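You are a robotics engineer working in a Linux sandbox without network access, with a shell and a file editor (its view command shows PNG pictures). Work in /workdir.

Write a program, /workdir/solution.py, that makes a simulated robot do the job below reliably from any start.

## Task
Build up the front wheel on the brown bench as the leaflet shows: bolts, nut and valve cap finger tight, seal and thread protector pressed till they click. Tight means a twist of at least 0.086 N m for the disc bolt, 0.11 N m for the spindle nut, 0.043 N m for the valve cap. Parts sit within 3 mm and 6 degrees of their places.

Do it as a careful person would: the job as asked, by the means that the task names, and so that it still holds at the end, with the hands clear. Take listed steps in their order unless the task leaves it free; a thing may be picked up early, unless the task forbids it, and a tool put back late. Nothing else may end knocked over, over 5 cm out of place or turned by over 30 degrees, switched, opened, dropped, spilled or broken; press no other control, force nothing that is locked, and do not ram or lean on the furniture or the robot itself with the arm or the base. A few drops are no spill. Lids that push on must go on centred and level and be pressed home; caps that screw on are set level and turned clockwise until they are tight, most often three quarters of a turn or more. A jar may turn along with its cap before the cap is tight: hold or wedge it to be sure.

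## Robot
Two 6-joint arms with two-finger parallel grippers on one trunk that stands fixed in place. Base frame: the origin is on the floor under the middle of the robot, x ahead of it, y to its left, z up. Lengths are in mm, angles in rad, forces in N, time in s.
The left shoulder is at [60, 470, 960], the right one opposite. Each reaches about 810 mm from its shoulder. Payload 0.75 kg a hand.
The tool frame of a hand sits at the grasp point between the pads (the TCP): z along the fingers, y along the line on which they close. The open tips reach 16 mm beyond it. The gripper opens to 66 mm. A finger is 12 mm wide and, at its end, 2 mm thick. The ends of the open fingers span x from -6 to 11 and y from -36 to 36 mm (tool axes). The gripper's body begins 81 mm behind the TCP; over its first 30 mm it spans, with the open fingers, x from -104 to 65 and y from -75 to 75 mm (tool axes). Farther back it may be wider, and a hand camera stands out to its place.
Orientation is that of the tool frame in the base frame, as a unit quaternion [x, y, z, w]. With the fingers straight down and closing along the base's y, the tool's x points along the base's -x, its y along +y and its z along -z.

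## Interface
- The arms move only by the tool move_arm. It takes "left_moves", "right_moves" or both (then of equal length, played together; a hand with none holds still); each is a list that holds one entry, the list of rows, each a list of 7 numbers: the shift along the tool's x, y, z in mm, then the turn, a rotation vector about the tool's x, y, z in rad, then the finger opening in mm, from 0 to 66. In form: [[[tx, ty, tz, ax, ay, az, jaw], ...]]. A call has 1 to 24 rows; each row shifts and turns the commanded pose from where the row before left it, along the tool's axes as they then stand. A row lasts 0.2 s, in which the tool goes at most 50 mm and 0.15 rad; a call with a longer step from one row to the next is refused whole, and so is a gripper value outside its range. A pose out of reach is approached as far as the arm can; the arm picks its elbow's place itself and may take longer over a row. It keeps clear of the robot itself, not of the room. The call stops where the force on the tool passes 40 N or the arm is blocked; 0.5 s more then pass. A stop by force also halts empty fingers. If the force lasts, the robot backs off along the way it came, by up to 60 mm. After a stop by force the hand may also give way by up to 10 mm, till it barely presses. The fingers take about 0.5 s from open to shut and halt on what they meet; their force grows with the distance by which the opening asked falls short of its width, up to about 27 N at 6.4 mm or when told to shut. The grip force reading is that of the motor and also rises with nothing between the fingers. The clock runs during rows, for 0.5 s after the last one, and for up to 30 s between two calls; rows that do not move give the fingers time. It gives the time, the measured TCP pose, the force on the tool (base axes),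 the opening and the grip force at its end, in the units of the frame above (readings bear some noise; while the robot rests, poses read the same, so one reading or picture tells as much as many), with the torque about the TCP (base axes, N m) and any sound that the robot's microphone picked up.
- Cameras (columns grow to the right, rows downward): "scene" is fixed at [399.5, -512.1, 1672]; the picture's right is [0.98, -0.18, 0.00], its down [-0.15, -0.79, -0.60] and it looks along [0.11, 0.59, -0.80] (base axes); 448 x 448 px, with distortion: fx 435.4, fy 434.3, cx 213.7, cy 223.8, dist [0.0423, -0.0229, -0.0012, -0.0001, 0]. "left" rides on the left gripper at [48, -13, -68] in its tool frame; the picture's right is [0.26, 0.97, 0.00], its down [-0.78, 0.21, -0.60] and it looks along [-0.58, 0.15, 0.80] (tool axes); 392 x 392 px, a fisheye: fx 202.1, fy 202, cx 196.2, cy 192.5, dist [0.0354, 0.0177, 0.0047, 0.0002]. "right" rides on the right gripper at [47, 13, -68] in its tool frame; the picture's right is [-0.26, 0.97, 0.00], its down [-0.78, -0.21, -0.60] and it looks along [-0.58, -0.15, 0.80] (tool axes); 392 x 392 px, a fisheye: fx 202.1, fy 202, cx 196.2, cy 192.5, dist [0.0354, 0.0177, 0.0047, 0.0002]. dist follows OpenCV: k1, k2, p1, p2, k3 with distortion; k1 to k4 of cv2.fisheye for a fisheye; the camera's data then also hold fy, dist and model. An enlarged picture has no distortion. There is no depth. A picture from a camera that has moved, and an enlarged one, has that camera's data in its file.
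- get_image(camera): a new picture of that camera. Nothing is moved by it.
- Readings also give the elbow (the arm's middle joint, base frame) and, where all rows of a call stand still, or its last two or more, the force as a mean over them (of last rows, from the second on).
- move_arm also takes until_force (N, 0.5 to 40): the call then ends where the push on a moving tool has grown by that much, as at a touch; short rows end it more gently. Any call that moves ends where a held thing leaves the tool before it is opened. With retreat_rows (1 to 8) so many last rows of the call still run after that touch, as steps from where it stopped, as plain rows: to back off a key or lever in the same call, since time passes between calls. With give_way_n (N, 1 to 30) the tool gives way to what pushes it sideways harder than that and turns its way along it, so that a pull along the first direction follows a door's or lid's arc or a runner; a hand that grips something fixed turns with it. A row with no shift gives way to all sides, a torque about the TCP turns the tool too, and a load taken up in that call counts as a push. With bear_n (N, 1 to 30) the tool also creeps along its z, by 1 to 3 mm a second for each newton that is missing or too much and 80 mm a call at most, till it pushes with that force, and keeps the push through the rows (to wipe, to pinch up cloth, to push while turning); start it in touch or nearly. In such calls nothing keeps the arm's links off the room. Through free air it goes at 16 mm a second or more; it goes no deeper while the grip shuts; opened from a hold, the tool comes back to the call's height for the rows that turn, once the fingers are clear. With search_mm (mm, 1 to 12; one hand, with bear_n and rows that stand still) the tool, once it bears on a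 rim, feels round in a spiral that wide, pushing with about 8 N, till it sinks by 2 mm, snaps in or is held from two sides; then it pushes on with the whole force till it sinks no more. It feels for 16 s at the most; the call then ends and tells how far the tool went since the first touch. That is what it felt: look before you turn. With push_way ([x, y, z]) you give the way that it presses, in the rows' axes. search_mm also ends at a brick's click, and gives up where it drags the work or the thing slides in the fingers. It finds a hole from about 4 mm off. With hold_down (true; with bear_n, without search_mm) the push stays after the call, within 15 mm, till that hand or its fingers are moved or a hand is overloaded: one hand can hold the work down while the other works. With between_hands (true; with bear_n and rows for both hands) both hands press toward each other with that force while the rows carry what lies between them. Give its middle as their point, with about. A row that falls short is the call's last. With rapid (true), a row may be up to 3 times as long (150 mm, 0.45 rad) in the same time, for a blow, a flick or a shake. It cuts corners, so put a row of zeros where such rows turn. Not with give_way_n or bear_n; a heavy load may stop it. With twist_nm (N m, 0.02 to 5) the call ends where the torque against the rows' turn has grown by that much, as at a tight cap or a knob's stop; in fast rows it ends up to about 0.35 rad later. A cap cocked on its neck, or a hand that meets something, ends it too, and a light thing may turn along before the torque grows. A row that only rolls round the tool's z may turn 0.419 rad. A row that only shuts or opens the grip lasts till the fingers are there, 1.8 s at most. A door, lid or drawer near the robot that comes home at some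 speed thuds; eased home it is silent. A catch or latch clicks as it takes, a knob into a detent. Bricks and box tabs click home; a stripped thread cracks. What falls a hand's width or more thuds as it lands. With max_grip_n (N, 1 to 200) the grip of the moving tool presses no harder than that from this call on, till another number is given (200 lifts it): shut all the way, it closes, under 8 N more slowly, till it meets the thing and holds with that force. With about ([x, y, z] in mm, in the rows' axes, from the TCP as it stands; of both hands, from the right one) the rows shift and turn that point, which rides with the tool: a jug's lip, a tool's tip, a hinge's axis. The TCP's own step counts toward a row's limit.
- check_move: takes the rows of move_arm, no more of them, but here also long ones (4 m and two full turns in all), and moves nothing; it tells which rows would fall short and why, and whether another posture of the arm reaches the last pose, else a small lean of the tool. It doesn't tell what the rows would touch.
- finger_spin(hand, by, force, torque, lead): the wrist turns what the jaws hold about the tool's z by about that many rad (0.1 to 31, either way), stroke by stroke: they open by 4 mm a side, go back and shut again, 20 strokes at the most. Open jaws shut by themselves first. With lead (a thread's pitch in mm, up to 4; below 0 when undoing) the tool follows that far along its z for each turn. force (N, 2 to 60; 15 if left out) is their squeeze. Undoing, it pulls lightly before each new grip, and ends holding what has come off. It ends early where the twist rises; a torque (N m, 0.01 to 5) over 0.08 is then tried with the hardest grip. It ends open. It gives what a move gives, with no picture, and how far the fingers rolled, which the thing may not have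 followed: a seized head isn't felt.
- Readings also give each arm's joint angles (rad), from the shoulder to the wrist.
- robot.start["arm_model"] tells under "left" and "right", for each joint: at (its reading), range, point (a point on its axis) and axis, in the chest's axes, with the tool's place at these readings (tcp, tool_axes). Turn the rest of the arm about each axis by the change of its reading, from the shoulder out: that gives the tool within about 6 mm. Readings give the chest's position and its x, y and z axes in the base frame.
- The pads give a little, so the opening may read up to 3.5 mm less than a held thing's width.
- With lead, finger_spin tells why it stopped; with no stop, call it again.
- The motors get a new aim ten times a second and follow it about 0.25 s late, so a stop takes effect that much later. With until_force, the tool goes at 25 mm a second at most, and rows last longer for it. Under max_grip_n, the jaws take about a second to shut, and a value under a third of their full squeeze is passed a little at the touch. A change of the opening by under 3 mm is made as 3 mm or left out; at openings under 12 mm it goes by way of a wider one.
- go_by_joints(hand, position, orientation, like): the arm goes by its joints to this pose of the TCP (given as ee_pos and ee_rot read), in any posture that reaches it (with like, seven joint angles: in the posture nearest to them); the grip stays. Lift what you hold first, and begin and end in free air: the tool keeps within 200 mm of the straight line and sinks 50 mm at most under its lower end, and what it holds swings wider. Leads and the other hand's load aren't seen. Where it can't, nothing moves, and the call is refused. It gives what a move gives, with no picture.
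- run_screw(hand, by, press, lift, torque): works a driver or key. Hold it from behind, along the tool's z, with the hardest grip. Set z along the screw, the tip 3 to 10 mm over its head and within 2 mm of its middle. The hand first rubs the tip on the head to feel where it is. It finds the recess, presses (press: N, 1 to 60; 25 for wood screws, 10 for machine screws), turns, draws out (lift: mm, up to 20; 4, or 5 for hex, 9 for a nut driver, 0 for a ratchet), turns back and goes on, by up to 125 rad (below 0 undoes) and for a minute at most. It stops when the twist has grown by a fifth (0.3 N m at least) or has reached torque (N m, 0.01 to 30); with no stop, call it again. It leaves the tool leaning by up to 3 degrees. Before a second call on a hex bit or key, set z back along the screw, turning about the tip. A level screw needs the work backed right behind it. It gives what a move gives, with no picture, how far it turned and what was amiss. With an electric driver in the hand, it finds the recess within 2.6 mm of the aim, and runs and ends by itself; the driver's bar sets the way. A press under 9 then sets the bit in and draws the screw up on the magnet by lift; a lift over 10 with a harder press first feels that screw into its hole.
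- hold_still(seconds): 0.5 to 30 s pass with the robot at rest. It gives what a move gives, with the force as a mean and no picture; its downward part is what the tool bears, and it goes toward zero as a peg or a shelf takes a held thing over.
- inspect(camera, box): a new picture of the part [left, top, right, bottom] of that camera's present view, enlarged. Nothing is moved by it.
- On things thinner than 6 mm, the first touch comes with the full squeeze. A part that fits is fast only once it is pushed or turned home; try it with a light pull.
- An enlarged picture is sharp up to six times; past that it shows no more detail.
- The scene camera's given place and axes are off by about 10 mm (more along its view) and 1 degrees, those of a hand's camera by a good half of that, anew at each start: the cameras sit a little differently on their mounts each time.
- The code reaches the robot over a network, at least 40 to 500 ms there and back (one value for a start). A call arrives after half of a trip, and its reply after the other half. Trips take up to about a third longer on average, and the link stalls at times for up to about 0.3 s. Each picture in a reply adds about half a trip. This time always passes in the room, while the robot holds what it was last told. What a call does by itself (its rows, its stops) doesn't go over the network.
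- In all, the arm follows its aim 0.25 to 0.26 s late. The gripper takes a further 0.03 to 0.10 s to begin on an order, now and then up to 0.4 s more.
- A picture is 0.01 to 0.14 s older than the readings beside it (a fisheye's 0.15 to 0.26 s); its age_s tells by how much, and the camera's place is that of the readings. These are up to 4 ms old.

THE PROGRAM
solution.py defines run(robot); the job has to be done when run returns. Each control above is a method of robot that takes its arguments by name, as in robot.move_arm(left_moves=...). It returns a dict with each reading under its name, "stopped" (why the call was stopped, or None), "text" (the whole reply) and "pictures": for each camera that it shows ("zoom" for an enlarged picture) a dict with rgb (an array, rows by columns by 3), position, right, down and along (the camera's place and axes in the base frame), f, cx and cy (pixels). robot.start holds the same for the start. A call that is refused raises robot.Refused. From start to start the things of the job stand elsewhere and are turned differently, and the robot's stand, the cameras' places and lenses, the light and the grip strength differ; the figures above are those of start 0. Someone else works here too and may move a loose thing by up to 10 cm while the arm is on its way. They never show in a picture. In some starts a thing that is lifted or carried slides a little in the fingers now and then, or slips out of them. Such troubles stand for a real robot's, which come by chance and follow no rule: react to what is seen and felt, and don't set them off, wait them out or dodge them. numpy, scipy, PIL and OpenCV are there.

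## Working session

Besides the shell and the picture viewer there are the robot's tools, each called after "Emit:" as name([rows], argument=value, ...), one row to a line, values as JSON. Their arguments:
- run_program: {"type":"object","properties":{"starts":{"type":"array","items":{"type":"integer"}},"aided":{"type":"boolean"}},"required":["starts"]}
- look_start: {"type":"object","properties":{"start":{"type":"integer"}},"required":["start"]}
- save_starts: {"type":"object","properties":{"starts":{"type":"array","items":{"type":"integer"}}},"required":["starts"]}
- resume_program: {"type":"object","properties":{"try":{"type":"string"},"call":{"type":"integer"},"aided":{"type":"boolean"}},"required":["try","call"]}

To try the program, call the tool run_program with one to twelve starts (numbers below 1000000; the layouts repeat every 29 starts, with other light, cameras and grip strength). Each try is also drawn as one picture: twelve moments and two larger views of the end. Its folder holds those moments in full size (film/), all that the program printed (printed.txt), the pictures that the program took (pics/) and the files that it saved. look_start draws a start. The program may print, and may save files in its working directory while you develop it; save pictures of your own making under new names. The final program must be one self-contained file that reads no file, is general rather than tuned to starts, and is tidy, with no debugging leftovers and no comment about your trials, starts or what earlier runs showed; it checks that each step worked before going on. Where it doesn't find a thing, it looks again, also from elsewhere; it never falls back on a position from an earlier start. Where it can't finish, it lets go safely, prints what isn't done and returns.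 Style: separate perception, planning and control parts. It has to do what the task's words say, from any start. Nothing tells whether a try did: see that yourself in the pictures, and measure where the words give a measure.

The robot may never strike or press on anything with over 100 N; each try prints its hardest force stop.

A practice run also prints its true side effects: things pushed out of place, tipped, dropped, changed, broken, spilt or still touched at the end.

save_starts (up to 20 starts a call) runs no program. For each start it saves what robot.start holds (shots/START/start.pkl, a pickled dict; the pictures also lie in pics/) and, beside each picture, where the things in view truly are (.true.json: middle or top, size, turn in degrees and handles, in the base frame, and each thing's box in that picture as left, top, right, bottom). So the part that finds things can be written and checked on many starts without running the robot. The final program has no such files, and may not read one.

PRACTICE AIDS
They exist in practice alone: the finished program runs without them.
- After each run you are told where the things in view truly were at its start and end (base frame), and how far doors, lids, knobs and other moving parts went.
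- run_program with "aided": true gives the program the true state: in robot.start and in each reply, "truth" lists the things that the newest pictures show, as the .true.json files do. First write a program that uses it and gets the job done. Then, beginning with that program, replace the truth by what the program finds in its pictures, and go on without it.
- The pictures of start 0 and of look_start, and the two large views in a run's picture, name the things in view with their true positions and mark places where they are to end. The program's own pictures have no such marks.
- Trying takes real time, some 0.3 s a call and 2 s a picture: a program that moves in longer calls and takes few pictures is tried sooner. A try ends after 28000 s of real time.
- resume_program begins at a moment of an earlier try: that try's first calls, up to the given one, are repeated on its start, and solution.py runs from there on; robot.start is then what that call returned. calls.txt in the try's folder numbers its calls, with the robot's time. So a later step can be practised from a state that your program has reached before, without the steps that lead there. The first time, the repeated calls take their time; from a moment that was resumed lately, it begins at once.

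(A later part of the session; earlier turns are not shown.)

View /tmp/m.png

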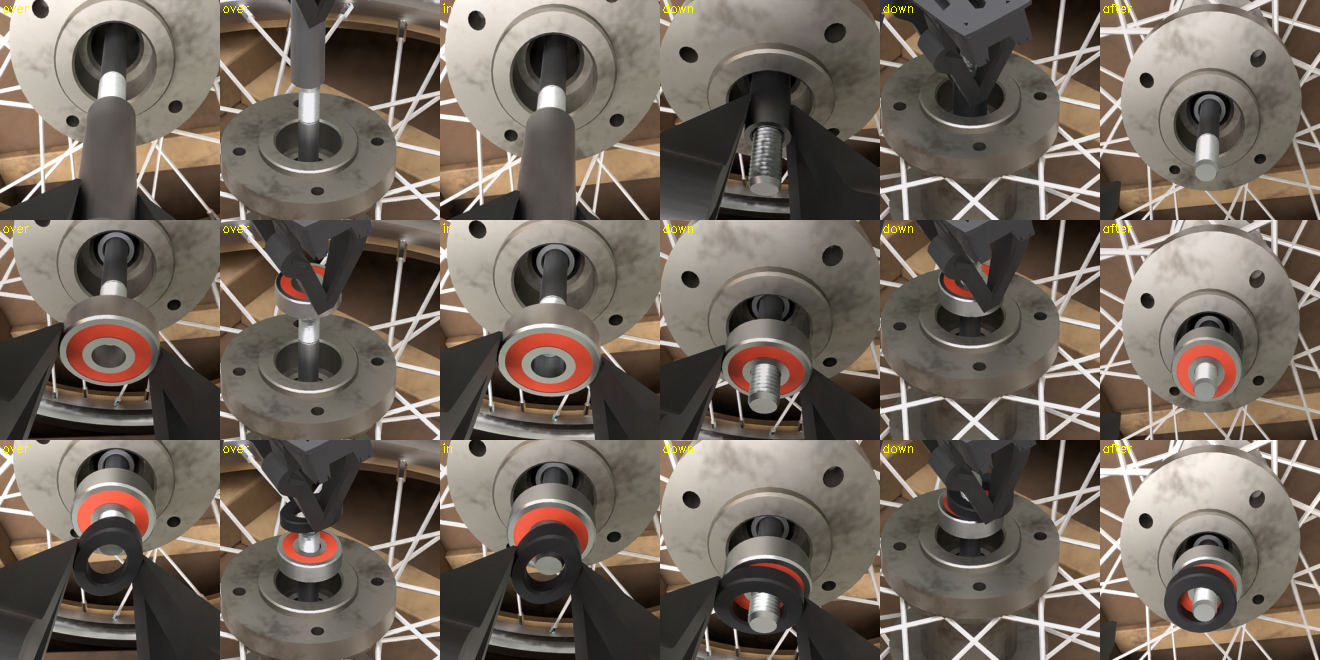

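```bash
cd /workdir && ls -la . src dev runs && wc -l src/* dev/*.py solution.py
```

```text
.:
total 44
drwxr-xr-x  8 agent agent 4096 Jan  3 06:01 .
drwxr-xr-x 22 root  root  4096 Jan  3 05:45 ..
drwxr-xr-x  3 agent agent 4096 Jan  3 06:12 dev
-rw-r--r--  1 agent agent  662 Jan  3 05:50 mont.py
drwxr-xr-x  2 agent agent 4096 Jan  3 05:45 pics
drwxr-xr-x 11 agent agent 4096 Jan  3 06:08 runs
drwxr-xr-x 31 agent agent 4096 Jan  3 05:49 shots
-rw-r--r--  1 agent agent 1853 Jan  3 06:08 solution.py
drwxr-xr-x  2 agent agent 4096 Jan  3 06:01 src
drwxr-xr-x  3 agent agent 4096 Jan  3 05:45 start0

dev:
total 76
drwxr-xr-x 3 agent agent 4096 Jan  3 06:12 .
drwxr-xr-x 8 agent agent 4096 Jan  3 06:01 ..
drwxr-xr-x 2 agent agent 4096 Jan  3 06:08 __pycache__
-rw-r--r-- 1 agent agent  785 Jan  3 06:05 cal.pkl
-rw-r--r-- 1 agent agent 2286 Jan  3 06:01 cal1.py
-rw-r--r-- 1 agent agent 2856 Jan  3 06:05 cal2.py
-rw-r--r-- 1 agent agent 1812 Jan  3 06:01 core.py
-rw-r--r-- 1 agent agent 2006 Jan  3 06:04 fing1.py
-rw-r--r-- 1 agent agent 3060 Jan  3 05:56 fit0.py
-rw-r--r-- 1 agent agent  904 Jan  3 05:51 geo0.py
-rw-r--r-- 1 agent agent 4817 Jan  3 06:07 hand1.py
-rw-r--r-- 1 agent agent 1469 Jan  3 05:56 hub1.py
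-rw-r--r-- 1 agent agent  845 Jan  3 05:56 hub2.py
-rw-r--r-- 1 agent agent 1273 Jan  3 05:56 kin1.py
-rw-r--r-- 1 agent agent 5289 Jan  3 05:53 lib0.py
-rw-r--r-- 1 agent agent 3659 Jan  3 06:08 plan1.py
-rw-r--r-- 1 agent agent  407 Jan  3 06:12 show.py

runs:
total 44
drwxr-xr-x 11 agent agent 4096 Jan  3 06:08 .
drwxr-xr-x  8 agent agent 4096 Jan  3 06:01 ..
drwxr-xr-x  4 agent agent 4096 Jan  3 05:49 003_start7
drwxr-xr-x  4 agent agent 4096 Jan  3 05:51 004_start7
drwxr-xr-x  4 agent agent 4096 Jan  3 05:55 005_start22
drwxr-xr-x  4 agent agent 4096 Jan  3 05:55 005_start7
drwxr-xr-x  4 agent agent 4096 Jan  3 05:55 005_start8
drwxr-xr-x  4 agent agent 4096 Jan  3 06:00 006_start0
drwxr-xr-x  4 agent agent 4096 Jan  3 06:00 006_start8
drwxr-xr-x  4 agent agent 4096 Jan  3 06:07 007_start8
drwxr-xr-x  4 agent agent 4096 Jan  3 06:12 008_start8

src:
total 36
drwxr-xr-x 2 agent agent  4096 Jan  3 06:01 .
drwxr-xr-x 8 agent agent  4096 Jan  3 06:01 ..
-rw-r--r-- 1 agent agent  4571 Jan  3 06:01 a_geometry.py
-rw-r--r-- 1 agent agent 11159 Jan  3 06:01 c_vision.py
-rw-r--r-- 1 agent agent  5798 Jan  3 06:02 d_calib.py
  156 src/a_geometry.py
  233 src/c_vision.py
  118 src/d_calib.py
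   30 dev/cal1.py
   41 dev/cal2.py
   29 dev/core.py
   36 dev/fing1.py
   53 dev/fit0.py
   20 dev/geo0.py
   63 dev/hand1.py
   27 dev/hub1.py
   18 dev/hub2.py
   24 dev/kin1.py
   98 dev/lib0.py
   53 dev/plan1.py
    8 dev/show.py
   24 solution.py
 1031 total
```

```bash
cd /workdir && cat src/a_geometry.py src/c_vision.py
```

```text
"""Builds up the front wheel on the bench as its leaflet shows."""
from dataclasses import dataclass, field
from itertools import product

import cv2
import numpy as np
from scipy.spatial.transform import Rotation

# =====================================================================================
# Geometry (mm, rad; poses are 4 x 4 matrices)
# =====================================================================================

DEG = np.pi / 180
UP = np.array([0.0, 0.0, 1.0])


def rot_x(a):
    c, s = np.cos(a), np.sin(a)
    return np.array([[1, 0, 0], [0, c, -s], [0, s, c]])


def rot_y(a):
    c, s = np.cos(a), np.sin(a)
    return np.array([[c, 0, s], [0, 1, 0], [-s, 0, c]])


def rot_z(a):
    c, s = np.cos(a), np.sin(a)
    return np.array([[c, -s, 0], [s, c, 0], [0, 0, 1]])


def from_rotvec(v):
    return cv2.Rodrigues(np.array(v, float))[0]


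def to_rotvec(rot):
    return Rotation.from_matrix(rot).as_rotvec()


def pose(rot=np.eye(3), at=(0, 0, 0)):
    out = np.eye(4)
    out[:3, :3], out[:3, 3] = rot, at
    return out


def inverse(frame):
    return pose(frame[:3, :3].T, -frame[:3, :3].T @ frame[:3, 3])


def apply(frame, points):
    return np.asarray(points, float) @ frame[:3, :3].T + frame[:3, 3]


def shifted(frame, by):
    return pose(frame[:3, :3], frame[:3, 3] + by)


def turned(frame, rot, about):
    return pose(rot @ frame[:3, :3], about + rot @ (frame[:3, 3] - about))


def nudged(frame, twist):
    """The frame after a small shift and turn along its own axes."""
    return frame @ pose(from_rotvec(twist[3:]), twist[:3])


def twist_between(a, b):
    step = inverse(a) @ b
    return np.r_[step[:3, 3], to_rotvec(step[:3, :3])]


def adjoint(frame):
    """Carries a twist from the frame's own axes into those of its parent."""
    rot, out = frame[:3, :3], np.zeros((6, 6))
    out[:3, :3] = out[3:, 3:] = rot
    out[:3, 3:] = np.cross(frame[:3, 3], rot.T).T
    return out


def length(v):
    return np.linalg.norm(v, axis=-1)


def unit(v):
    return v / (length(v)[..., None] + 1e-12)


def heading(v):
    return np.arctan2(v[1], v[0])


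def level(angle):
    """Level unit vectors with these headings."""
    return np.stack([np.cos(angle), np.sin(angle), np.zeros_like(angle, float)], -1)


def wrap(angle, period=2 * np.pi):
    return (angle + period / 2) % period - period / 2


def tilt_of(frame):
    return np.arccos(np.clip(frame[2, 2], -1, 1))


def tool_axes(yaw, lean=0.0):
    """Fingers down, closing level, their tips leaning toward the heading yaw."""
    return rot_z(yaw) @ rot_y(np.pi - lean)


class Linkage:
    """Kinematics of one arm: waist, shoulder, elbow and a ball wrist."""
    UPPER = np.array([59.55, 0.0, 300.0])
    FOREARM = 300.0
    HAND = 199.8
    CRANK = np.arctan2(UPPER[0], UPPER[2])

    def __init__(self, shoulder):
        self.shoulder = np.array(shoulder, float)

    def frames(self, q):
        """The tool's pose, and a point on each joint's axis with that axis."""
        waist = rot_z(q[0])
        upper = waist @ rot_y(q[1])
        fore = upper @ rot_y(q[2] - np.pi / 2)
        rolled = fore @ rot_x(q[3])
        bent = rolled @ rot_y(q[4])
        elbow = self.shoulder + upper @ self.UPPER
        wrist = elbow + fore[:, 0] * self.FOREARM
        tool = pose(bent @ rot_x(q[5]) @ rot_y(np.pi / 2), wrist + bent[:, 0] * self.HAND)
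        points = np.array([self.shoulder, self.shoulder, elbow, wrist, wrist, wrist])
        axes = np.array([UP, upper[:, 1], fore[:, 1], fore[:, 0], rolled[:, 1], bent[:, 0]])
        return tool, points, axes

    def tool(self, q):
        return self.frames(q)[0]

    def jacobian(self, q, at):
        _, points, axes = self.frames(q)
        return np.vstack([np.cross(axes, at - points).T, axes.T])

    def wrist(self, tool):
        """The wrist's place as seen from the shoulder."""
        return tool[:3, 3] - tool[:3, 2] * self.HAND - self.shoulder

    def joints(self, tool):
        a, b, w = length(self.UPPER), self.FOREARM, self.wrist(tool)
        bend = np.arccos(np.clip((w @ w - a * a - b * b) / (2 * a * b), -1, 1))
        waist = heading(w)
        lift = (np.arctan2(length(w[:2]), w[2]) - self.CRANK
                - np.arctan2(b * np.sin(bend), a + b * np.cos(bend)))
        fore = rot_z(waist) @ rot_y(lift + bend + self.CRANK - np.pi / 2)
        m = fore.T @ tool[:3, :3] @ rot_y(-np.pi / 2)
        return np.array([waist, lift, bend + self.CRANK, np.arctan2(m[1, 0], -m[2, 0]),
                         np.arccos(np.clip(m[0, 0], -1, 1)), np.arctan2(m[0, 1], m[0, 2])])


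# =====================================================================================
# Perception: pictures, and fitting the known shapes to their edges
# =====================================================================================

class Picture:
    """A picture with its lens. `camera` is the best known pose, `reported` the robot's own."""

    def __init__(self, data):
        self.data, self.rgb = data, data["rgb"]
        u, _, v = np.linalg.svd(np.c_[data["right"], data["down"], data["along"]])
        self.reported = self.camera = pose(u @ v, data["position"])
        self.size = self.rgb.shape[1]
        self.tone = cv2.GaussianBlur(16 * np.sqrt(self.rgb.astype(np.float32) + 5), (0, 0), 0.8)
        self.free = np.zeros(self.rgb.shape[:2], np.float32)
        self.free[2:-2, 2:-2] = 1

    def lens(self, points):
        """Pixels of points that are given in the camera's own axes."""
        d = self.data
        xy = points[..., :2] / np.maximum(points[..., 2:], 1e-3)
        if d.get("model") == "fisheye":
            angle = np.arctan2(length(points[..., :2]), points[..., 2])[..., None]
            xy = unit(points[..., :2]) * angle * np.polyval([*d["dist"][::-1], 1], angle ** 2)
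        elif "dist" in d:
            k1, k2, _, _, k3 = d["dist"]
            xy = xy * np.polyval([k3, k2, k1, 1], np.minimum(length(xy) ** 2, 1))[..., None]
        return xy * [d["f"], d.get("fy", d["f"])] + [d["cx"], d["cy"]]

    def pixels(self, points):
        return self.lens(apply(inverse(self.camera), points))

    def at_height(self, pixel, z):
        """Where the ray through a pixel of an enlarged picture meets the level z."""
        d = self.data
        ray = self.camera[:3, :3] @ [pixel[0] - d["cx"], pixel[1] - d["cy"], d["f"]]
        return self.camera[:3, 3] + ray * (z - self.camera[2, 3]) / ray[2]

    def scale_at(self, point):
        """Pixels to the mm."""
        return self.data["f"] / max(apply(inverse(self.camera), point)[2], 1.0)

    def hide(self, points, margin=2):
        """Leaves out what the hull of these points covers."""
        hull = cv2.convexHull(np.clip(self.pixels(points), -9000, 9000).astype(np.int32))
        cv2.fillConvexPoly(self.free, hull, 0)
        cv2.polylines(self.free, [hull], True, 0, 2 * margin + 1)

    @staticmethod
    def sample(layer, pixels):
        flat = np.clip(pixels, -9, 9000).astype(np.float32).reshape(-1, pixels.shape[-2], 2)
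        out = [cv2.remap(layer, flat[i:i + 30000], None, cv2.INTER_LINEAR,
                         borderMode=cv2.BORDER_REPLICATE) for i in range(0, len(flat), 30000)]
        return np.concatenate(out).reshape(pixels.shape[:-1] + layer.shape[2:])

    def contrast(self, pixels, normals, gap=1.0):
        """Size of the step in colour across each of these edge points."""
        step = (self.sample(self.tone, pixels + gap * normals)
                - self.sample(self.tone, pixels - gap * normals))
        return colour_step(step) * self.sample(self.free, pixels)

    def colour(self, points):
        """Median colour at those of the points that are in view, or None."""
        pixels = self.pixels(points)
        seen = self.sample(self.free, pixels) > 0.5
        if seen.mean() < 0.25:
            return None
        return np.median(self.sample(self.rgb, pixels)[seen], axis=0)


def colour_step(step):
    """Size of a difference in tone, with a change of hue counting more than one of shade."""
    grey = step.mean(-1)
    return np.sqrt(grey ** 2 + 3 * ((step - grey[..., None]) ** 2).mean(-1))


@dataclass
class Shape:
    """The edges by which a thing is known, in its own frame, and what may hide them."""
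    edges: np.ndarray = field(default_factory=lambda: np.zeros((0, 6)))
    walls: tuple = ()
    solids: tuple = ()

    def __add__(self, other):
        return Shape(np.vstack([self.edges, other.edges]), self.walls + other.walls,
                     self.solids + other.solids)

    def seen_from(self, eye):
        """Points and directions of the edges and outlines that show from there."""
        edges = [self.edges]
        for x, y, radius, low, high in self.walls:
            toward = eye[:2] - [x, y]
            spread = np.arccos(min(radius / length(toward), 1))
            for side in (-spread, spread):
                foot = radius * level(heading(toward) + side) + [x, y, 0]
                edges.append(line(foot + low * UP, foot + high * UP).edges)
        edges = np.vstack(edges)
        points, sight = edges[:, :3], eye - edges[:, :3]
        shown = np.ones(len(edges), bool)
        for x, y, radius, low, high in self.solids:
            ends = np.sort((np.array([low + 0.2, high - 0.2]) - points[:, 2:])
                           / (sight[:, 2:] + 1e-9)).clip(0, 1)
            to_axis = [x, y] - points[:, :2]
            t = ((to_axis * sight[:, :2]).sum(1) / (length(sight[:, :2]) ** 2 + 1e-9))
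            gap = length(to_axis - t.clip(ends[:, 0], ends[:, 1])[:, None] * sight[:, :2])
            shown &= (gap > radius - 0.15) | (ends[:, 0] == ends[:, 1])
        return edges[shown, :3], edges[shown, 3:]


def line(a, b, spacing=1.5):
    a, b = np.array(a, float), np.array(b, float)
    count = max(2, int(length(b - a) / spacing))
    t = (np.arange(count)[:, None] + 1) / (count + 1)
    return Shape(np.hstack([a + t * (b - a), np.tile(unit(b - a), (count, 1))]))


def ring(radius, z, at=(0, 0), count=None):
    angles = np.linspace(0, 2 * np.pi, count or int(16 + 2 * radius), endpoint=False)
    return Shape(np.hstack([radius * level(angles) + [at[0], at[1], z], level(angles + np.pi / 2)]))


def polygon(corners, spacing=1.5):
    return sum((line(a, b, spacing) for a, b in zip(corners, np.roll(corners, -1, 0))), Shape())


def hexagon(across, z):
    """Its flats face along y."""
    return polygon(across / np.sqrt(3) * level(np.arange(6) * 60 * DEG) + z * UP, 1.2)


def solid(radius, low, high, at=(0, 0)):
    return Shape(solids=((at[0], at[1], radius, low, high),))


def wall(radius, low, high, at=(0, 0)):
    return Shape(walls=((at[0], at[1], radius, low, high),)) + solid(radius, low, high, at)


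@dataclass
class Fit:
    """A shape matched in a picture: its pose, the same from the camera, and how sure it is."""
    pose: np.ndarray
    from_camera: np.ndarray
    information: np.ndarray
    support: float
    in_view: float

    def good(self, support=0.6, in_view=0.4):
        return self.support >= support and self.in_view >= in_view


def outline(picture, shape, from_camera):
    """The shape's points that face the camera, their pixels and the edges' normals there."""
    points, along = shape.seen_from(inverse(from_camera)[:3, 3])
    pixels = picture.lens(apply(from_camera, points))
    tangents = unit(picture.lens(apply(from_camera, points + 0.05 * along)) - pixels)
    return points, pixels, tangents[:, ::-1] * [1, -1]


def nearest_edges(picture, pixels, normals, reach):
    """For each point the distance to the likeliest edge along its normal, and a weight."""
    half = np.ceil(2.5 * reach) + 2
    offsets = np.arange(-half, half + 0.1, 0.5)
    probes = pixels[:, None] + offsets[:, None] * normals[:, None]
    tones = picture.sample(picture.tone, probes)
    slope = colour_step(tones[:, 2:] - tones[:, :-2])
    before, here, after, offsets = slope[:, :-2], slope[:, 1:-1], slope[:, 2:], offsets[2:-2]
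    peaks = (here > before) & (here >= after) & (here > 2.5)
    peaks &= picture.sample(picture.free, probes)[:, 2:-2] > 0.99
    score = peaks * np.minimum(here, 25) * np.exp(-0.5 * (offsets / reach) ** 2)
    best = np.arange(len(pixels)), score.argmax(1)
    bend = np.minimum(before[best] - 2 * here[best] + after[best], -1e-6)
    found = score[best] > 0
    distance = offsets[best[1]] + 0.25 * (before[best] - after[best]) / bend
    return np.where(found, distance, 0), found * np.minimum(here[best] / 10, 1)


def fit_shape(picture, shape, guess, slack, reaches=(3, 2, 2, 1.5, 1, 1)):
    """Moves the shape from a guess onto the picture's edges; slack is the guess's spread."""
    start = from_camera = inverse(picture.camera) @ guess
    prior = np.diag(1 / np.square(slack))
    for reach in reaches:
        points, pixels, normals = outline(picture, shape, from_camera)
        free = picture.sample(picture.free, pixels) > 0.5 if len(points) else np.zeros(1, bool)
        if free.sum() < 8:
            return Fit(guess, start, np.zeros((6, 6)), 0.0, 0.0)
        points, pixels, normals = points[free], pixels[free], normals[free]
        distance, weight = nearest_edges(picture, pixels, normals, reach)
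        pull = np.stack([((picture.lens(apply(from_camera, points + 0.01 * axis)) - pixels)
                          * normals).sum(1) / 0.01 for axis in np.eye(3)], 1)
        slopes = np.hstack([pull, np.cross(points, pull)])
        step, drift = np.zeros(6), twist_between(start, from_camera)
        for _ in range(4):
            trust = weight / (1 + ((distance - slopes @ step) / (0.5 * reach)) ** 2) / reach ** 2
            information = slopes.T @ (slopes * trust[:, None])
            step = np.linalg.solve(information + prior,
                                   slopes.T @ (trust * distance) - prior @ drift)
        from_camera = nudged(from_camera, step)
    found = picture.camera @ from_camera
    limit = max(0.8, 0.25 * picture.scale_at(found[:3, 3]))
    on_edge = (weight > 0.3) & (np.abs(distance - slopes @ step) < limit)
    return Fit(found, from_camera, information, on_edge.mean(), free.mean())


def sweep_shape(picture, shape, guesses, reach, gap=1.5, keep=1):
    """Slides each guess level by up to reach mm; gives the poses that lie best on edges."""
    found = []
    for guess in guesses:
        points, pixels, normals = outline(picture, shape, inverse(picture.camera) @ guess)
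        if not len(points):
            continue
        thin = slice(None, None, max(1, len(points) // 70))
        middle = apply(guess, [0, 0, np.median(points[:, 2])])
        half = min(reach * picture.scale_at(middle), picture.size / 2)
        steps = np.arange(-np.ceil(half / gap), np.ceil(half / gap) + 1) * gap
        shifts = np.stack(np.meshgrid(steps, steps), -1).reshape(-1, 2)
        shifts = shifts[length(shifts) <= half + gap]
        contrast = picture.contrast(pixels[thin] + shifts[:, None], normals[thin], gap)
        score = (contrast / (contrast + 15)).mean(1)
        for _ in range(keep):
            best = score.argmax()
            place = picture.at_height(picture.pixels(middle) + shifts[best], middle[2])
            found.append((score[best], shifted(guess, place - middle)))
            score[length(shifts - shifts[best]) < 4 * gap] = 0
    return [guess for _, guess in sorted(found, key=lambda item: -item[0])]


def search_shape(picture, shape, guesses, reach, slack, tries=4, gap=2.0):
    """The best fit of a shape within reach mm of any of the guesses."""
    starts = sweep_shape(picture, shape, guesses, reach, gap, keep=2)[:tries] or guesses[:1]
    fits = [fit_shape(picture, shape, start, slack) for start in starts]
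    return max(fits, key=lambda fit: fit.support * min(fit.in_view, 0.6))
```

```bash
cd /workdir && cat src/d_calib.py dev/core.py dev/hand1.py
```

```text
# =====================================================================================
# Perception: calibration of the arms and their cameras on the things they see
# =====================================================================================

@dataclass
class Sighting:
    side: str
    joints: np.ndarray
    landmark: object
    from_camera: np.ndarray
    information: np.ndarray


class Calibration:
    """Offsets of the joints' readings, the cameras' mounts and the landmarks, solved together.

    For each arm the unknowns are six joint offsets, the twist of its camera on the mount and the
    give of four joints under the arm's weight. A sighting without landmark is of the fingers.
    """
    SPREAD = np.r_[np.array([0.7, 0.7, 0.8, 2, 2, 2]) * DEG, 5, 5, 8, np.full(3, 0.7 * DEG),
                   np.array([0.03, 0.05, 0.2, 0.15]) * DEG]
    EXPECTED = np.r_[np.zeros(12), np.array([0, 0, -0.25, -0.13]) * DEG]
    JITTER = np.diag(np.r_[np.full(3, 0.2), np.full(3, 0.08 * DEG)] ** 2)

    def __init__(self, linkages, mounts):
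        self.linkages, self.mounts = linkages, mounts
        self.errors = {side: self.EXPECTED.copy() for side in linkages}
        self.landmarks, self.priors, self.sightings = {}, {}, []

    def weight_torques(self, side, q):
        """What the arm's own weight asks of the four joints after the waist, in N m."""
        tool, points, axes = self.linkages[side].frames(q)
        centres = np.array([0.3 * points[1] + 0.7 * points[2], 0.4 * points[2] + 0.6 * points[3],
                            points[3] + 85 * tool[:3, 2] - 8 * tool[:3, 0]])
        borne = np.array([[8, 7.5, 10], [0, 7.5, 10], [0, 0, 10], [0, 0, 10]]) / 1000
        moments = borne @ centres - borne.sum(1)[:, None] * points[1:5]
        return axes[1:5, 1] * moments[:, 0] - axes[1:5, 0] * moments[:, 1]

    def offsets(self, side, q):
        errors = self.errors[side]
        return errors[:6] + np.r_[0, errors[12:] * self.weight_torques(side, q), 0]

    def true_tool(self, side, q):
        return self.linkages[side].tool(q + self.offsets(side, q))

    def joints_for(self, side, tool):
        """The readings of the joints at which the tool truly has this pose."""
        q = self.linkages[side].joints(tool)
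        return q - self.offsets(side, q)

    def mount(self, side):
        return nudged(self.mounts[side], self.errors[side][6:12])

    def joints_at(self, side, picture):
        return self.linkages[side].joints(picture.reported @ inverse(self.mounts[side]))

    def new_landmark(self, guess, spread):
        key = len(self.landmarks)
        self.landmarks[key], self.priors[key] = guess, (guess, np.array(spread, float))
        return key

    def add(self, side, picture, landmark, fit, size_doubt=0.0):
        information = fit.information
        if landmark is not None:
            depth = np.r_[inverse(fit.from_camera)[:3, 3], 0, 0, 0] * size_doubt
            doubt = self.JITTER + np.outer(depth, depth)
            information = information @ np.linalg.inv(np.eye(6) + doubt @ information)
        self.sightings.append(Sighting(side, self.joints_at(side, picture), landmark,
                                       fit.from_camera, information))
        for _ in range(3):
            self.improve()

    def misfit(self, sighting):
        """The twist from a landmark to where it was seen, and its slopes by the arm's errors."""
        side, q = sighting.side, sighting.joints
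        slopes = np.zeros((6, len(self.SPREAD)))
        slopes[:, 6:12] = adjoint(inverse(sighting.from_camera))
        seen = self.mount(side) @ sighting.from_camera
        if sighting.landmark is None:
            return twist_between(np.eye(4), seen), slopes
        seen = self.true_tool(side, q) @ seen
        own_axes = np.kron(np.eye(2), seen[:3, :3].T)
        slopes[:, :6] = own_axes @ self.linkages[side].jacobian(q, seen[:3, 3])
        slopes[:, 12:] = slopes[:, 1:5] * self.weight_torques(side, q)
        return twist_between(self.landmarks[sighting.landmark], seen), slopes

    def improve(self):
        """One Gauss-Newton step in which sightings that disagree count for less."""
        n = len(self.SPREAD)
        columns = {side: np.arange(n) + n * i for i, side in enumerate(self.errors)}
        columns.update({key: np.arange(6) + 2 * n + 6 * key for key in self.landmarks})
        spread = np.concatenate([self.SPREAD] * 2 + [s for _, s in self.priors.values()])
        drift = np.concatenate([e - self.EXPECTED for e in self.errors.values()]
                               + [twist_between(self.priors[key][0], now)
                                  for key, now in self.landmarks.items()])
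        terms = []
        for sighting in self.sightings:
            misfit, slopes = self.misfit(sighting)
            used = columns[sighting.side]
            if sighting.landmark is not None:
                used = np.r_[used, columns[sighting.landmark]]
                slopes = np.hstack([slopes, -np.eye(6)])
            terms.append((used, misfit, slopes, sighting.information))
        step = None
        for _ in range(3):
            normal, pull = np.diag(spread ** -2), drift / spread ** 2
            for used, misfit, slopes, information in terms:
                left = np.zeros(6) if step is None else misfit + slopes @ step[used]
                weighted = slopes.T @ information / (1 + left @ information @ left / 25)
                normal[np.ix_(used, used)] += weighted @ slopes
                pull[used] += weighted @ misfit
            step = -np.linalg.solve(normal, pull)
        for side in self.errors:
            self.errors[side] += step[columns[side]]
        for key in self.landmarks:
            self.landmarks[key] = nudged(self.landmarks[key], step[columns[key]])


import os
os.environ.setdefault('OMP_NUM_THREADS','1');os.environ.setdefault('OPENBLAS_NUM_THREADS','1')
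import glob, pickle, time, sys, json
for _f in sorted(glob.glob('/workdir/src/*.py')): exec(compile(open(_f).read(),_f,'exec'))
from PIL import Image
np.set_printoptions(precision=2,suppress=True,linewidth=200)
def sheet(ims,cols,out='/tmp/m.png',size=None):
    if size: ims=[cv2.resize(i,(size,size),interpolation=cv2.INTER_AREA if i.shape[0]>size else cv2.INTER_CUBIC) for i in ims]
    ims=list(ims)+[ims[0]*0]*(-len(ims)%cols)
    Image.fromarray(np.vstack([np.hstack(ims[i:i+cols]) for i in range(0,len(ims),cols)])).save(out)
def draw(pic,items=(),s=2,text=''):
    im=cv2.resize(pic.rgb,None,fx=s,fy=s,interpolation=cv2.INTER_CUBIC)
    for k,(shape,P) in enumerate(items):
        _,uv,_=outline(pic,shape,inverse(pic.camera)@P)
        if not len(uv): continue
        fr=pic.sample(pic.free,uv)
        for p,f in zip(np.clip((uv+.5)*s-.5,-99,5000),fr): cv2.circle(im,(int(p[0]*16),int(p[1]*16)),12,[(0,255,0),(0,200,255),(255,0,255)][k%3] if f>.5 else (255,0,0),-1,cv2.LINE_AA,4)
    cv2.putText(im,text,(4,13*s),0,.45*s,(255,255,0),s)
    return im
def load(run): return pickle.load(open(glob.glob(f'/workdir/runs/{run}')[-1]+'/log.pkl','rb'))
LINK={'left':Linkage([60,470,960]),'right':Linkage([60,-470,960])}
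MOUNT0={'left':pose(from_rotvec([-0.5434,-0.4183,1.2642]),[48.3,-12.4,-70.2]),'right':pose(from_rotvec([-0.4478,-0.5824,1.7592]),[48,12.6,-67.5])}
def show_err(c,side):
    e=c.errors[side];return f"dq {e[:6]/DEG} mount {e[6:9]} {e[9:12]/DEG} sag {e[12:]/DEG}"
def truth0(st):
    d={}
    for c in ['scene','left','right']:
        for t in json.load(open(f'/workdir/shots/{st%29}/pics/000_{c}.true.json'))['things']: d[(t['name'],tuple(t['centre']))]=t
    return list(d.values())
from core import *
LOG=[]
def dump(): pickle.dump(LOG,open('log.pkl','wb'))
def start_no(): return int(''.join(ch for ch in os.getcwd().split('start')[-1].split('_')[0] if ch.isdigit()))
FISH=dict(f=202.1,fy=202.,cx=196.2,cy=192.5,dist=np.array([0.0354,0.0177,0.0047,0.0002]),model='fisheye',rgb=np.zeros((392,392,3),np.uint8),right=[1,0,0],down=[0,1,0],along=[0,0,1],position=[0,0,0])
class H1:
    PLAY=np.array([2.5,11,6,3,4,5])*1e-3
    def __init__(s,robot,side,cal):
        s.robot,s.side,s.cal,s.link=robot,side,cal,LINK[side];s.jaw=66.;s.lag=np.zeros(6)
        s.note(robot.start if side+'_ee_pos' in robot.start else robot.hold_still(seconds=.5),aim=False);s.aim=s.link.tool(s.q);s.goal=s.tool;s.fish=Picture(FISH);s.sgn=np.zeros(6)
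    def note(s,r,tag='',aim=True):
        s.r=r;h=s.side;s.q=s.link.joints(pose(Rotation.from_quat(r[h+'_ee_rot']).as_matrix(),r[h+'_ee_pos']));s.F=np.array(r.get(h+'_mean force',r[h+'_wrist_force']));s.M=np.array(r[h+'_wrist_torque']);s.w=r[h+'_gripper_width']
        if aim: LOG.append(dict(kind='move',h=h,tag=tag,cmd=s.aim.copy(),tool=s.tool,r={k:v for k,v in r.items() if k!='pictures'}))
        extra={k:v for k,v in r.items() if not k.startswith(('left_','right_','chest','left joints','right joints')) and k not in('text','pictures','time_s','truth','stops so far') and v is not None}
        if extra and aim: print('  >>',tag,r['time_s'],list(dict.fromkeys(str(v) if k in(v,'stopped') else f'{k}: {v}' for k,v in extra.items())))
        return r
    @property
    def tool(s): return s.cal.true_tool(s.side,s.q)
    def send(s,aims,jaws=None,tag='',**k):
        for i in range(0,len(aims),24):
            rows=[]
            for j,a in enumerate(aims[i:i+24]):
                if jaws is not None: s.jaw=jaws[i+j]
                rows.append([float(v) for v in (*twist_between(s.aim,a),s.jaw)]);s.aim=a
            r=s.note(s.robot.move_arm(**{s.side+'_moves':[rows]},**k),tag)
            if r['stopped']: s.resync();break
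        return r
    def resync(s): s.aim=s.link.tool(s.q+s.lag);s.goal=s.tool
    def between(s,A,B,step,ang):
        v=to_rotvec(A[:3,:3].T@B[:3,:3]);d=B[:3,3]-A[:3,3];n=max(1,int(np.ceil(max(length(d)/step,length(v)/ang))))
        return [pose(A[:3,:3]@from_rotvec(v*t),A[:3,3]+d*t) for t in np.arange(1,n+1)/n]
    def go(s,T,jaw=None,step=35,ang=.11,rest=1,**k):
        if jaw is not None: s.jaw=jaw
        q=s.cal.joints_for(s.side,T);s.sgn=np.clip((q-s.q)/.004,-1,1);s.goal=T
        A=s.link.tool(q+s.lag+s.PLAY*s.sgn)
        return s.send(s.between(s.aim,A,step,ang)+[A]*rest,**k)
    def learn(s,g=.6): s.lag+=g*(s.cal.joints_for(s.side,s.goal)-s.q)
    def err(s,pt=(3,0,15)): return apply(s.tool,pt)-apply(s.goal,pt)
    def settle(s,T,tol=.7,ztol=1.5,n=10,pt=(3,0,15),**k):
        for i in range(n):
            s.go(T,rest=1 if i==0 else 0,tag='settle',**k);e=s.err(pt);a=length(twist_between(s.tool,T)[3:])
            if length(e[:2])<tol and abs(e[2])<ztol and a<.015: break
            s.learn(.8 if i==0 else .4)
        return i+1,e
    def shift(s,d,**k): return s.go(shifted(s.goal,d),**k)
    def grip(s,w,n=1,**k): s.jaw=w;return s.send([s.aim]*n,**k)
    def down(s): return [float(v) for v in s.tool[:3,:3].T@-UP]
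    def cam(s): return s.tool@s.cal.mount(s.side)
    def zoom(s,X,radius,tag=''):
        s.fish.camera=s.cam();X=np.array(X,float);uv=s.fish.pixels(X);hw=min(195,202*np.arctan(radius/length(X-s.fish.camera[:3,3])));uv=np.clip(uv,hw,392-hw)
        r=s.robot.inspect(camera=s.side,box=[int(v) for v in (*(uv-hw),*(uv+hw))]);p=Picture(r['pictures']['zoom']);p.camera=s.cal.true_tool(s.side,s.cal.joints_at(s.side,p))@s.cal.mount(s.side)
        LOG.append(dict(kind='pic',h=s.side,tag=tag,p=p.data,camera=p.camera,truth=r.get('truth'),w=s.w));s.truth=r.get('truth');return p
    def say(s,tag): print(tag,'tip',apply(s.tool,[3.4,0,15.4]),'err',s.err(),twist_between(s.goal,s.tool)[3:]/DEG,'F',s.F,'w',s.w,'dq',((s.link.joints(s.aim)-s.q-s.lag)*1e3).round())
def scene(robot,X,radius,tag='',st=None):
    sc=Picture(pickle.load(open(f'/workdir/shots/{start_no()}/start.pkl','rb'))['pictures']['scene']);X=np.array(X,float)
    uv=sc.pixels(X);hw=max(sc.scale_at(X)*radius,20);uv=np.clip(uv,hw,448-hw)
    r=robot.inspect(camera='scene',box=[int(v) for v in (*(uv-hw),*(uv+hw))]);LOG.append(dict(kind='pic',h='scene',tag=tag,p=r['pictures']['zoom'],truth=r.get('truth')));return r.get('truth')
def tr(truth,name): return [(t['centre'],t['yaw'],t['tilt'],t['foot_top_z']) for t in truth or [] if name in t['name']]
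def setup(robot):
    c=Calibration(LINK,MOUNT0);c.errors=pickle.load(open('/workdir/dev/cal.pkl','rb'))[start_no()]
    return H1(robot,'left',c),H1(robot,'right',c)
def tip_pose(at,yaw,lean,pt=(3.4,0,15.4)):
    R=tool_axes(yaw,lean);return pose(R,np.array(at,float)-R@pt)
```

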